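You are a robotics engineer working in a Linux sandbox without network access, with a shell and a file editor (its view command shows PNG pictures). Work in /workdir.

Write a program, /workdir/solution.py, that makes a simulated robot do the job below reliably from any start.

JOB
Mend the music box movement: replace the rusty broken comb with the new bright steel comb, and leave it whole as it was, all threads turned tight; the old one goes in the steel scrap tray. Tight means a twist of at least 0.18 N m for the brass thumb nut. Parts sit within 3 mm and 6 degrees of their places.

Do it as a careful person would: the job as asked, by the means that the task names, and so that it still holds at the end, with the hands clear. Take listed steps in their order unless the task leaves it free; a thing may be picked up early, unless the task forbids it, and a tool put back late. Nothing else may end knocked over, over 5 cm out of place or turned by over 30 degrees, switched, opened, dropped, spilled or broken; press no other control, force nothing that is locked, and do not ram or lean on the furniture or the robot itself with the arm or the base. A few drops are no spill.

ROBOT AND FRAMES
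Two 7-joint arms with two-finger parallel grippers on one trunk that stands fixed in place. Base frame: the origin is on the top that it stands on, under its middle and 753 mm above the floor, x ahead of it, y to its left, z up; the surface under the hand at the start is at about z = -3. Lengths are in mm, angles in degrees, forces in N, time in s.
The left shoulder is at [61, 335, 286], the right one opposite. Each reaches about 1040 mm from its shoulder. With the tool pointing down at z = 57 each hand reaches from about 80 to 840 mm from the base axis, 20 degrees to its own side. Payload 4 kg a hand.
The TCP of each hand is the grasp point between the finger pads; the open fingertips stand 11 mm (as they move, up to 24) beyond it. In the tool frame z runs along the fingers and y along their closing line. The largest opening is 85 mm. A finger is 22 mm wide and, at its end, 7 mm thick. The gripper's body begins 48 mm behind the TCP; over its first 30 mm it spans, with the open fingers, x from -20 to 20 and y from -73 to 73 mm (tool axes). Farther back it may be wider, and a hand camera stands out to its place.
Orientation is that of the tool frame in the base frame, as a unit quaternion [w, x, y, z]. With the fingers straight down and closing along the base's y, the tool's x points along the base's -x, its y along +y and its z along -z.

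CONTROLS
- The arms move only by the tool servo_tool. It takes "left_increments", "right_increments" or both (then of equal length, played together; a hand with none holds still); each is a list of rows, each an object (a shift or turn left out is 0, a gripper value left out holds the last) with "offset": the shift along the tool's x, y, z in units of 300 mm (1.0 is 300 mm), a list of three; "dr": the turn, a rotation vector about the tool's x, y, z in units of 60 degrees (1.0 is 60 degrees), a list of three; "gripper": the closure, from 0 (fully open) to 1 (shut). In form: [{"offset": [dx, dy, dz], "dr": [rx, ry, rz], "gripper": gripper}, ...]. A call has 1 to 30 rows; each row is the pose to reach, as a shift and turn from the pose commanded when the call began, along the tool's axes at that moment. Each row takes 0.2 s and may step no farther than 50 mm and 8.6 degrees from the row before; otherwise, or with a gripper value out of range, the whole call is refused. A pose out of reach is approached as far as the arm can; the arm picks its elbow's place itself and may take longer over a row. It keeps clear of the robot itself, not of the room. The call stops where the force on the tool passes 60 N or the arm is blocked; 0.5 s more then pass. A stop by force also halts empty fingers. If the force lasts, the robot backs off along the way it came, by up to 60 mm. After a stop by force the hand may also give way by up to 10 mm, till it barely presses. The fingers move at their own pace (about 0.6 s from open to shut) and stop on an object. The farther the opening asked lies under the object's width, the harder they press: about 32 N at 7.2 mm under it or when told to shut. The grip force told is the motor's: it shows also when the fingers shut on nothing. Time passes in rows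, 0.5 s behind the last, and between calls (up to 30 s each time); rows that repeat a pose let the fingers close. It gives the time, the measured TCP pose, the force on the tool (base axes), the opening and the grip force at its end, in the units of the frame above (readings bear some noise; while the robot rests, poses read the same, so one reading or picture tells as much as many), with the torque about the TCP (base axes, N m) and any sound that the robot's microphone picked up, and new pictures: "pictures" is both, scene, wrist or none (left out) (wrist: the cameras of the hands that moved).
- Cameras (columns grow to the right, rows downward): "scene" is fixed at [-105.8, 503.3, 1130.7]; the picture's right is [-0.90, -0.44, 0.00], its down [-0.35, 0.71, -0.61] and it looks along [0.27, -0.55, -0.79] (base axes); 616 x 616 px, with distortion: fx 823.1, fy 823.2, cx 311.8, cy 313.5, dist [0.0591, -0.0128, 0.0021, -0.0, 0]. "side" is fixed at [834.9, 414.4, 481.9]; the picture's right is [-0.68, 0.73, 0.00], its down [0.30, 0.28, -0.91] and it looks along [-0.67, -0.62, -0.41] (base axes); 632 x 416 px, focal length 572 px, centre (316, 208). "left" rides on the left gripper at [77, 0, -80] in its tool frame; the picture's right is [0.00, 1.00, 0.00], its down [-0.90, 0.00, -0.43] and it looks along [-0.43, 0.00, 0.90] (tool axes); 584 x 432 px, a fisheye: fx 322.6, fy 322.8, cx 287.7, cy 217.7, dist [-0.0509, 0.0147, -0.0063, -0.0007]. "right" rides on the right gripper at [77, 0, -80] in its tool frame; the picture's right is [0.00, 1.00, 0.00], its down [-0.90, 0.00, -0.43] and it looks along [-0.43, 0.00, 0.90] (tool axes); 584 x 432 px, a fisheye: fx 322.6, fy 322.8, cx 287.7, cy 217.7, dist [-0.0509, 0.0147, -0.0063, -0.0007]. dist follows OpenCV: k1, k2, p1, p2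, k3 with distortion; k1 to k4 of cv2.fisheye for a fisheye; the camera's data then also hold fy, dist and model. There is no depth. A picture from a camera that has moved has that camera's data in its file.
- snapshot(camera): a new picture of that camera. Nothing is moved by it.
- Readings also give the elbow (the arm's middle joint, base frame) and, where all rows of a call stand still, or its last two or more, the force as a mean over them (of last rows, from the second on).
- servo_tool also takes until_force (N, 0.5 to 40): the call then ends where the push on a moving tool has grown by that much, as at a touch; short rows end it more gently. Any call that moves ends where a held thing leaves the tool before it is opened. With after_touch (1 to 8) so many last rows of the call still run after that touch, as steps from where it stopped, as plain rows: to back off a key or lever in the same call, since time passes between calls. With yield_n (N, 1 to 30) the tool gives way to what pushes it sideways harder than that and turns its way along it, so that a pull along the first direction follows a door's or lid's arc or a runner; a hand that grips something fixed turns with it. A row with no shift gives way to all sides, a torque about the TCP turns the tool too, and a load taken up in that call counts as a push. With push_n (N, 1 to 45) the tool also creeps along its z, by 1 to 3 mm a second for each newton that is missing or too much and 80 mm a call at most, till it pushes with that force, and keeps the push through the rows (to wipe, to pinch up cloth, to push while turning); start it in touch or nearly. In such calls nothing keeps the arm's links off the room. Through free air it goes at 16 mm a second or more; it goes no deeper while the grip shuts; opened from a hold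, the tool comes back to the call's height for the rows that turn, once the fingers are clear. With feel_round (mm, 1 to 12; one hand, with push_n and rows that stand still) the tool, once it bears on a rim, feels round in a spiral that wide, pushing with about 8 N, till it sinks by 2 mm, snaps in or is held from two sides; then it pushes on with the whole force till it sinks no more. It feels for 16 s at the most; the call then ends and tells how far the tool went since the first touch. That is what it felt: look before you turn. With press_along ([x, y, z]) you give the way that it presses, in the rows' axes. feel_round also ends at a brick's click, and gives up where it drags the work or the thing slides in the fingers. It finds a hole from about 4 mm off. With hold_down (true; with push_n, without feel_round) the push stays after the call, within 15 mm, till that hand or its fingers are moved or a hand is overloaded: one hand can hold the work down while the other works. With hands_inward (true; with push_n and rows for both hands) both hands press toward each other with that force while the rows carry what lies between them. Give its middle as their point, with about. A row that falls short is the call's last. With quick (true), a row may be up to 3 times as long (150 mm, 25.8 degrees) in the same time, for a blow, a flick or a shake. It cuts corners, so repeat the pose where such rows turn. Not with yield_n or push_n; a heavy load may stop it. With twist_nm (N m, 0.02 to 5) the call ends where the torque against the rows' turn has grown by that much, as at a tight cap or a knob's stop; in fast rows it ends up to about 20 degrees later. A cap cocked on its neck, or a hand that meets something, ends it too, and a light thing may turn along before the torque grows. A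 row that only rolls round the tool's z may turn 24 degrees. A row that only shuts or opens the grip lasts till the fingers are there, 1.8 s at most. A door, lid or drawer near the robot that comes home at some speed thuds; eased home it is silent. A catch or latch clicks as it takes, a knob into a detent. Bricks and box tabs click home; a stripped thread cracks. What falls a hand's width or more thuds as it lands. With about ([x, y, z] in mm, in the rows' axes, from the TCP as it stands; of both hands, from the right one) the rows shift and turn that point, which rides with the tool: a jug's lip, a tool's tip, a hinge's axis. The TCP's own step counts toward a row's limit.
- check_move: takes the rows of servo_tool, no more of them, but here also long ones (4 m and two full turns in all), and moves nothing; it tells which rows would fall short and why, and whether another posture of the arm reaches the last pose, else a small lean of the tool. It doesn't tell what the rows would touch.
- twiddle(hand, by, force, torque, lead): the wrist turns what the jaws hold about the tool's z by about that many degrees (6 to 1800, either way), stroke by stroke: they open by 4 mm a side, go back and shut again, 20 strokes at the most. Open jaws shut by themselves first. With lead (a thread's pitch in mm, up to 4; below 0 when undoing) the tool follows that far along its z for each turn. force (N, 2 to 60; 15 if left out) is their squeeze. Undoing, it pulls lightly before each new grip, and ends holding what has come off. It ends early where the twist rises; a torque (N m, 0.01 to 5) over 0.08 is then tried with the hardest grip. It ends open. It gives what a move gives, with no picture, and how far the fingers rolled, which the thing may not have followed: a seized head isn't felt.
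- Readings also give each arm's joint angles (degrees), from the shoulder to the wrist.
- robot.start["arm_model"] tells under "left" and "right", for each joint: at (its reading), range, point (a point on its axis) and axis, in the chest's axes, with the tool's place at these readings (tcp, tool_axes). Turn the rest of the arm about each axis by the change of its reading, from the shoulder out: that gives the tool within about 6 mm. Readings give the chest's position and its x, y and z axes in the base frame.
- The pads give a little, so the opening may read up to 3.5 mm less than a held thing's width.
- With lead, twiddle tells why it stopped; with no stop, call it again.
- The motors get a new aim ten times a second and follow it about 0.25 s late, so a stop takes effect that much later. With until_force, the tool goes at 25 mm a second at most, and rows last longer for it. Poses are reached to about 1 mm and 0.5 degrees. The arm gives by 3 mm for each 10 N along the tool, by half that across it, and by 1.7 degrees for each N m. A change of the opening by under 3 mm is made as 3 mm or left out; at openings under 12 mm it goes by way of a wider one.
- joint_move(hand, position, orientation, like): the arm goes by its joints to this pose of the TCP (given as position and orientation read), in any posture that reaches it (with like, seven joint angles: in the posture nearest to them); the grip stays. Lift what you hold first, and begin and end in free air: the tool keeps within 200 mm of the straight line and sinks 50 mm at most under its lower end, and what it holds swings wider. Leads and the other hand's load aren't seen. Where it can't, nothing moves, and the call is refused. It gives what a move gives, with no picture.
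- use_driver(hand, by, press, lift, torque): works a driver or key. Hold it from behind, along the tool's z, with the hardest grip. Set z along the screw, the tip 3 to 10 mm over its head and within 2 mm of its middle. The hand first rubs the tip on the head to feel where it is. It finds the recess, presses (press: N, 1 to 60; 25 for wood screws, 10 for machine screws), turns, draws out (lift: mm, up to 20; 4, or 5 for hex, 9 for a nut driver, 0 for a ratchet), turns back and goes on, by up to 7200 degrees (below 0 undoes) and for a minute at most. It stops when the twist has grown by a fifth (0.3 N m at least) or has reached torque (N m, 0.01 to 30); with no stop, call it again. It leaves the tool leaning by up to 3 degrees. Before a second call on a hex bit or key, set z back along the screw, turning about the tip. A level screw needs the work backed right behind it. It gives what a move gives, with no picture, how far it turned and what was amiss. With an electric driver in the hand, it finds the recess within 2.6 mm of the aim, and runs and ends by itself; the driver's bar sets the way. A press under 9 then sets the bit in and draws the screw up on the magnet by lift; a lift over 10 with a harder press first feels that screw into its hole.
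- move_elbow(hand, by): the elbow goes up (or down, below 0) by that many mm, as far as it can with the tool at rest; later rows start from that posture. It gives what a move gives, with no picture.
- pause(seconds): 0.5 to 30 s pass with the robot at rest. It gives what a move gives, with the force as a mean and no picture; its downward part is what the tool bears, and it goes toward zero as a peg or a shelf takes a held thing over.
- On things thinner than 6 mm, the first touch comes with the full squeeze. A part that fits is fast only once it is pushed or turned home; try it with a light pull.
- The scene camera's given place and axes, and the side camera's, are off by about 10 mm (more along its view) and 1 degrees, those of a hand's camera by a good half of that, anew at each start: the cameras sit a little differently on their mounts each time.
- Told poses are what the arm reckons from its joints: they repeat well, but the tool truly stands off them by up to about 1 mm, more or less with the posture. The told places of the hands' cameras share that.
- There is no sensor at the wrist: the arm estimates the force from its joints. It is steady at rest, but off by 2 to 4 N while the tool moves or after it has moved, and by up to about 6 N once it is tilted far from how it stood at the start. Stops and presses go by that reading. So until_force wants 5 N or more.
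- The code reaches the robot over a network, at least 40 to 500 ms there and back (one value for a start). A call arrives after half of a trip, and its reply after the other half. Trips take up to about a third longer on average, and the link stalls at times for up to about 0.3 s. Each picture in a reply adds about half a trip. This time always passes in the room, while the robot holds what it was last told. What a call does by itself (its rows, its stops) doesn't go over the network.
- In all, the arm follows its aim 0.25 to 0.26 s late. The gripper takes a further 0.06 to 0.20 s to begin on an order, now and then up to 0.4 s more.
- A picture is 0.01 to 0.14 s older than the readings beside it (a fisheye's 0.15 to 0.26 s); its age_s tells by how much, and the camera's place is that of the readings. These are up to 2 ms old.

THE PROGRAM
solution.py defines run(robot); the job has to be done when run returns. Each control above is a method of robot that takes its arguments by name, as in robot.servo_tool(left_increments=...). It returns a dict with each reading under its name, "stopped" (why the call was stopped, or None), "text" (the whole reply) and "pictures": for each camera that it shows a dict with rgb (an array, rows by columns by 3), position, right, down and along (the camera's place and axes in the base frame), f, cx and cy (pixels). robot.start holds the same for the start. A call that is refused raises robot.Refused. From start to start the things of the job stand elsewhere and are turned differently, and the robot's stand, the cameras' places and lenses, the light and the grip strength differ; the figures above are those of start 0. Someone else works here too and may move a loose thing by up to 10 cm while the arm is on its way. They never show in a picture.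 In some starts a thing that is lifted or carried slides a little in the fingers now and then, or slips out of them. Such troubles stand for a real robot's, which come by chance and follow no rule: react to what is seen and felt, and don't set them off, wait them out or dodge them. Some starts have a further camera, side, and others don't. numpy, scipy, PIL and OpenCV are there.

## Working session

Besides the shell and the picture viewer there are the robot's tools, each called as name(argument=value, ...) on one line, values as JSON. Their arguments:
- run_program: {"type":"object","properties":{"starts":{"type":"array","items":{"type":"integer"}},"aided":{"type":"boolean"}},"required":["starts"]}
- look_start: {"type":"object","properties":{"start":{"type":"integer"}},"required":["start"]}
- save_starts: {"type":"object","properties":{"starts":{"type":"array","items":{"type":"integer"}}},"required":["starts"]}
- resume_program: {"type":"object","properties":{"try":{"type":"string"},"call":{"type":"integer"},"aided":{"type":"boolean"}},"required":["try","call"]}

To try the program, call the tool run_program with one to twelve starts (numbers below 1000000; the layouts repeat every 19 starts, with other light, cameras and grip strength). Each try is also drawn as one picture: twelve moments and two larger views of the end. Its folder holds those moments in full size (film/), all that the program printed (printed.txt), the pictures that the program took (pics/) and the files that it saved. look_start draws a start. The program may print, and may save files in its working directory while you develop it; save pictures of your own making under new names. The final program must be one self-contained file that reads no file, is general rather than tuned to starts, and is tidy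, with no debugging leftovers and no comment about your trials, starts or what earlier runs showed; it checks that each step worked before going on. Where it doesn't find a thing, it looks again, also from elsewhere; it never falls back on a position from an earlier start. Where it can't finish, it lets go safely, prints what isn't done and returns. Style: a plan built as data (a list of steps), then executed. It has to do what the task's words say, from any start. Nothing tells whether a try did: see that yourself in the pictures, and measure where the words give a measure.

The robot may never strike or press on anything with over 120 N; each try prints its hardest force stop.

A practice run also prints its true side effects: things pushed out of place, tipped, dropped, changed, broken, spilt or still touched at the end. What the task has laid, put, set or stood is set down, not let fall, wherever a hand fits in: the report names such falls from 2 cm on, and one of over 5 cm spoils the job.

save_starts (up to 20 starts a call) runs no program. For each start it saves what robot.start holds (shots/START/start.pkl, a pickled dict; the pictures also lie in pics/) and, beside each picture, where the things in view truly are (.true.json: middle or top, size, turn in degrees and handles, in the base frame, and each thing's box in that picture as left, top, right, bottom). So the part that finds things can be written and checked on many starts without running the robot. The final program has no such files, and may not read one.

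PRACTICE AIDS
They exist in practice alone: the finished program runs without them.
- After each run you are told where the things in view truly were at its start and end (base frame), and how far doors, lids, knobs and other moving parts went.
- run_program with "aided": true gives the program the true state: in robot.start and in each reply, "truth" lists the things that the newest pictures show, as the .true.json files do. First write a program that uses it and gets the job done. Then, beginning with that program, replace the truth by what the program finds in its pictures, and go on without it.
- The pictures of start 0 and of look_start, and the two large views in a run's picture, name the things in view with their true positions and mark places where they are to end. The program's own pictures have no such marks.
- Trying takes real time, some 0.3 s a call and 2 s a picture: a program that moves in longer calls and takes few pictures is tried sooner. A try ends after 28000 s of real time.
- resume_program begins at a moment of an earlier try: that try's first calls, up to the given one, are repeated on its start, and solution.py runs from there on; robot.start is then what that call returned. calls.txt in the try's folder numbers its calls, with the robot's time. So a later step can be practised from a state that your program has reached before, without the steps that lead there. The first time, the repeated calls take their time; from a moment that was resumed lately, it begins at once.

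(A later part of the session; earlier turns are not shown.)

```bash
cd /workdir && ls && cat aided1.py && ls runs | tail -30
```

```text
aided1.py
base.py
mont.py
pics
runs
shots
solution.py
start0
tab.py
v
import numpy as np, cv2, pickle
from scipy.spatial.transform import Rotation as Rot
np.set_printoptions(suppress=True,precision=2,linewidth=200)
LOG=open('log.txt','w')
def log(*a): print(*a,file=LOG,flush=True)
def turn(v): return Rot.from_rotvec(v,degrees=True).as_matrix()
def rotvec(R): return Rot.from_matrix(R).as_rotvec(degrees=True)
def pose(p=(0,0,0),R=np.eye(3)):
    T=np.eye(4); T[:3,:3]=R; T[:3,3]=p; return T
def Rz(a): return turn([0,0,a])
DOWN=np.diag([-1.,1,-1]); inv=np.linalg.inv; norm=np.linalg.norm
def tool(p,yaw,pitch=0): return pose(p,Rz(yaw)@DOWN@turn([0,pitch,0]))
def wrap(a,mid=0): return (a-mid+180)%360-180+mid
def split(R):
    u=R[:,2]; ax=np.cross([0,0,1],u); lean=ax/max(norm(ax),1e-9)*np.degrees(np.arccos(np.clip(u[2],-1,1)))
    F=turn(-lean)@R
    return lean,np.degrees(np.arctan2(F[1,0],F[0,0]))
def up(T,h): return pose([0,0,h])@T
TR={}
class Arm:
    def __init__(s,robot,side):
        s.r=robot; s.side=side; s.sg=1 if side=='left' else -1; s.note(robot.start); s.aim=s.T.copy(); s.sh=np.array([60,330*s.sg])
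    def note(s,r,tag=None):
        s.last=r; k=s.side; q=r[k+'_orientation']
        s.T=pose(r[k+'_position'],Rot.from_quat(q[1:]+q[:1]).as_matrix()); s.w=r[k+'_gripper_width']; s.F=np.array(r[k+'_contact_force']); s.J=np.array(r[k+'_joint angles']); s.Tq=r[k+'_ft_torque']
        for t in r.get('truth') or []:
            if 'centre' in t: TR[t['name']]=t
    def show(s,tag):
        r=s.last;e=(s.T-s.aim)[:3,3]; l,y=split(s.T[:3,:3]@DOWN)
        ex=' | '.join(l for l in r['text'].split('\n') if not l.startswith(('time_s','left_','right_','chest','left joints','right joints')))
        log('%6.1f %s %-8s'%(r['time_s'],s.side[0],tag),s.T[:3,3].round(1),'%.1f'%y,l.round(1),'e',e.round(1),'F',s.F,'Tz',s.Tq[2],'w',s.w,r[s.side+'_grip_force'],'J',s.J.round().astype(int),ex[:150])
    def mid(s,p):
        d=s.sh-p[:2]; return np.degrees(np.arctan2(d[1],d[0]))-20*s.sg
    def send(s,rows,**kw):
        s.note(s.r.servo_tool(**{s.side+'_increments':rows},**kw))
    def move(s,T,w=None,step=40,tag='move',**kw):
        l0,y0=split(s.aim[:3,:3]@DOWN); l1,y1=split(T[:3,:3]@DOWN); p0=s.aim[:3,3].copy(); p1=T[:3,3]
        m0=s.mid(p0); y0=wrap(y0,m0); y1=wrap(y1,wrap(s.mid(p1),m0))
        n=int(max(1,np.ceil(norm(p1-p0)/step),np.ceil((abs(y1-y0)+norm(l1-l0))/8.2)))
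        path=[pose(p0+(p1-p0)*f,turn(l0+(l1-l0)*f)@Rz(y0+(y1-y0)*f)@DOWN) for f in np.arange(1,n+1)/n]
        for k in range(0,n,20):
            rows=[]
            for P in path[k:k+20]:
                D=inv(s.aim)@P; rows.append({'offset':(D[:3,3]/300).tolist(),'dr':(rotvec(D[:3,:3])/60).tolist()})
                if w is not None: rows[-1]['gripper']=1-w/85
            s.send(rows,**kw); s.aim=P; s.show(tag)
            if s.last['stopped'] or norm((s.T-P)[:3,3])>6:
                s.aim=s.T.copy(); return False
        return True
    def settle(s,T):
        for i in range(3):
            e=(T-s.T)[:3,3]
            log('      off',e.round(2))
            if norm(e[:2])<0.25: return
            s.move(pose(e)@s.aim,tag='settle')
        log('      off',(T-s.T)[:3,3].round(2))
    def roll(s,a,dz=0,step=20,**kw):
        n=int(np.ceil(abs(a)/step))
        s.send([{'offset':[0,0,dz*i/n/300],'dr':[0,0,a*i/n/60]} for i in range(1,n+1)],**kw)
        s.aim=s.aim@pose([0,0,dz],Rz(a)); 
        if s.last['stopped']: s.aim=s.aim@pose(R=Rz(rotvec((inv(s.aim)@s.T)[:3,:3])[2]))
        s.show('roll')
    def grip(s,w): s.send([{'gripper':1-w/85}]); s.show('grip')
    def posture(s,T):
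        p=T[:3,3]; d=p[:2]-s.sh; b=np.degrees(np.arctan2(d[1],d[0]))
        y=wrap(split(T[:3,:3]@DOWN)[1]-s.mid(p))*-s.sg
        like=[-s.sg*b-15-0.2*y,25,-25-0.28*y,110,15,50,0.82*y]
        q=Rot.from_matrix(T[:3,:3]).as_quat()
        s.note(s.r.joint_move(hand=s.side,position=p.tolist(),orientation=[q[3],*q[:3]],like=like)); s.aim=T.copy(); s.show('posture'); log('like',np.round(like))
    def snap(s,name,cam=None):
        r=s.r.snapshot(camera=cam or s.side); s.note(r)
        pickle.dump({'pic':r['pictures'][cam or s.side],'truth':list(TR.values()),'p':s.T[:3,3],'R':s.T[:3,:3],'w':s.w,'side':s.side},open(name+'.pkl','wb'))
        cv2.imwrite(name+'.png',r['pictures'][cam or s.side]['rgb'][:,:,::-1]); ts(name)
def ts(tag=''):
    log('      ',tag,' '.join('%s%s/%g/%s'%(n.split()[0],[int(v) for v in t['centre']],t['yaw'],t.get('tilt')) for n,t in TR.items() if any(k in n for k in ('comb','clamp','thumb')) or n=='music box movement'))
def run(robot):
    L=Arm(robot,'left'); R=Arm(robot,'right')
    for A in (L,R):
        p=A.T[:3,3]
        A.move(tool([p[0],p[1],max(p[2],330)],0))
        A.move(tool([330,p[1]*0.8,340],0))
    L.posture(tool([340,430,350],60))
    R.posture(tool([270,-90,290],0,12)); R.snap('sr')
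    def M():
        m=TR['music box movement']; y=m['yaw']+90
        return pose([*m['centre'][:2],m['foot_top_z'][0]],Rz(y))@pose([-30,0,0])
    M0=M(); M0[:2,3]=(M0[:2,3]+TR['brass thumb nut']['centre'][:2])/2
    def views(A,n):
        s=A.sg
        A.move(M0@tool([30,0,125],0,25),w=85); A.snap(n+'0')
        A.move(M0@tool([0,0,120],90*s)); A.snap(n+'1')
        A.move(M0@tool([0,0,120],180*s)); A.snap(n+'2')
    views(R,'k')
    R.move(M0@tool([0,0,120],-235),w=38)
    R.move(M0@tool([0,0,86],-235),step=12)
    for k in range(8):
        if k: R.grip(36); R.snap('u%d'%k); R.roll(275,step=23)
        R.grip(0 if k==0 else 22); R.roll(-275,-275/360,twist_nm=0.4); ts()
    R.move(up(R.aim,3),step=2,tag='pull'); ts()
    R.move(up(R.aim,25),step=4,tag='pull'); R.snap('nut_h')
    hold={}
    spots=[M0@pose([x,y,0]) for x in (-35,30,90) for y in (125,185,245)]
    c=np.array(TR['bright steel comb']['centre'])
    spots=[S for S in spots if norm(S[:3,3]-c)>85]
    S={'nut':spots[0],'bar':spots[-1]}
    R.move(S['nut']@tool([0,0,120],-180)); R.move(S['nut']@tool([0,0,35],-180)); R.move(S['nut']@tool([0,0,15],-180),step=1.5,until_force=6); R.grip(40); R.move(up(R.aim,35)); R.snap('nut_d'); R.move(S['nut']@tool([0,0,120],-180),w=64)
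    R.move(M0@tool([0,0,110],-180)); R.snap('nonut'); G=M0@tool([0,0,73.5],-180); R.move(G,step=12); R.settle(G); R.snap('bar_pre'); R.grip(0); R.snap('bar_g')
    for h in (4,8,22): R.move(up(R.aim,h),step=3,tag='pull'); ts()
    R.snap('bar_h'); R.move(up(R.aim,15))
    R.move(S['bar']@tool([0,0,120],-180)); R.move(S['bar']@tool([0,0,32],-180)); R.move(S['bar']@tool([0,0,12],-180),step=1.5,until_force=6); R.grip(64); R.move(up(R.aim,35)); R.snap('bar_d'); R.move(S['bar']@tool([0,0,140],-180))
    R.move(tool([280,-100,230],-120)); R.move(tool([330,-400,340],-90))
    L.move(tool([300,120,300],30)); L.posture(M0@tool([30,0,220],0,10))
    views(L,'l')
    L.move(M0@tool([0,0,110],0),w=66); L.snap('nobar'); G=M0@tool([0,0,61],0); L.move(G,step=12); L.settle(G); L.grip(0); L.snap('old_g')
    for h in (4,8,8,28): L.move(up(L.aim,h),step=3,tag='pull'); ts()
    L.snap('old_h'); L.move(up(L.aim,15))
    tr=M0@pose([10,-190,4])
    L.move(tr@tool([-13,0,120],0)); L.snap('tray_h'); L.move(tr@tool([-13,0,32],0)); L.move(tr@tool([-13,0,10],0),step=1.5,until_force=6); L.grip(60); L.move(up(L.aim,40)); L.snap('old_d'); L.move(up(L.aim,80))
    views(L,'e'); L.move(M0@tool([0,0,100],90,-30)); L.snap('e3'); L.move(M0@tool([0,0,100],0,-30)); L.snap('e4'); L.move(M0@tool([0,0,105],0)); L.snap('e5')
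    L.move(tool([280,100,230],60)); L.move(tool([340,430,350],90))
    R.move(tool([300,-120,300],-90)); R.posture(M0@tool([30,0,220],-90))
    for name,key,wd,h,seat,off in (('new','bright steel comb',52,22,40,-13.5),('bar','black clamp bar',50,22.5,51,0),('nut','brass thumb nut',27,26,66,0)):
        t=TR[key]; y=t['yaw']+90 if name!='nut' else 0
        P=pose([*t['centre'][:2],M0[2,3]],Rz(y))@pose([off,0,0]); 
        flip=0 if abs(wrap(y-R.mid(P[:3,3])))<90 else -180
        R.move(P@tool([0,0,120],flip),w=wd+16); R.move(P@tool([0,0,55],flip)); R.snap(name+'_p'); R.move(P@tool([0,0,h],flip),step=10); R.grip(0); R.move(P@tool([0,0,120],flip),step=20); R.snap(name+'_h1')
        R.move(M0@tool([0,0,120],flip)); R.move(M0@tool([0,0,h+74+12],flip)); R.snap(name+'_h2')
        G=M0@tool([0,0,h+74+2],flip); R.move(G); 
        m=M(); t=TR[key]; c=(m@pose([-off,0,0]))[:2,3]-t['centre'][:2]; log('truth off',c); G=pose([*c,0])@R.T; G[:3,:3]=R.aim[:3,:3]
        R.settle(G); R.snap(name+'_h3')
        R.move(up(R.aim,seat-76-3),step=2,until_force=6,tag='insert'); R.snap(name+'_i')
        if R.T[2,3]>M0[2,3]+seat+h+3:
            R.send([{}]*3,push_n=6,feel_round=3); R.aim=R.T.copy(); R.show('feel'); ts()
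            R.move(up(R.aim,M0[2,3]+seat+h-3-R.T[2,3]),step=2,until_force=6,tag='insert'); ts()
        if name!='nut': R.grip(wd+12); R.move(M0@tool([0,0,120],flip),step=20); R.snap(name+'_s')
    R.grip(36); R.move(pose(R.aim[:3,3],(M0@tool([0,0,0],35))[:3,:3]))
    for k in range(8):
        if k: R.grip(36); R.snap('t%d'%k); R.roll(-260,step=23)
        R.grip(22); R.roll(260,260/360,twist_nm=0.4); ts()
    R.grip(36); R.roll(-260,step=23); R.grip(0)
    for k in range(22): R.roll(8,step=3); ts()
    R.grip(40); R.move(up(R.aim,40)); R.snap('end')
002_start0
003_start0
004_start0
005_start0
006_start0
007_start0
008_start10
008_start12
008_start17
008_start3
008_start7
008_start8
009_start0
009_start1
009_start11
009_start16
009_start2
009_start4
009_start6
009_start9
```

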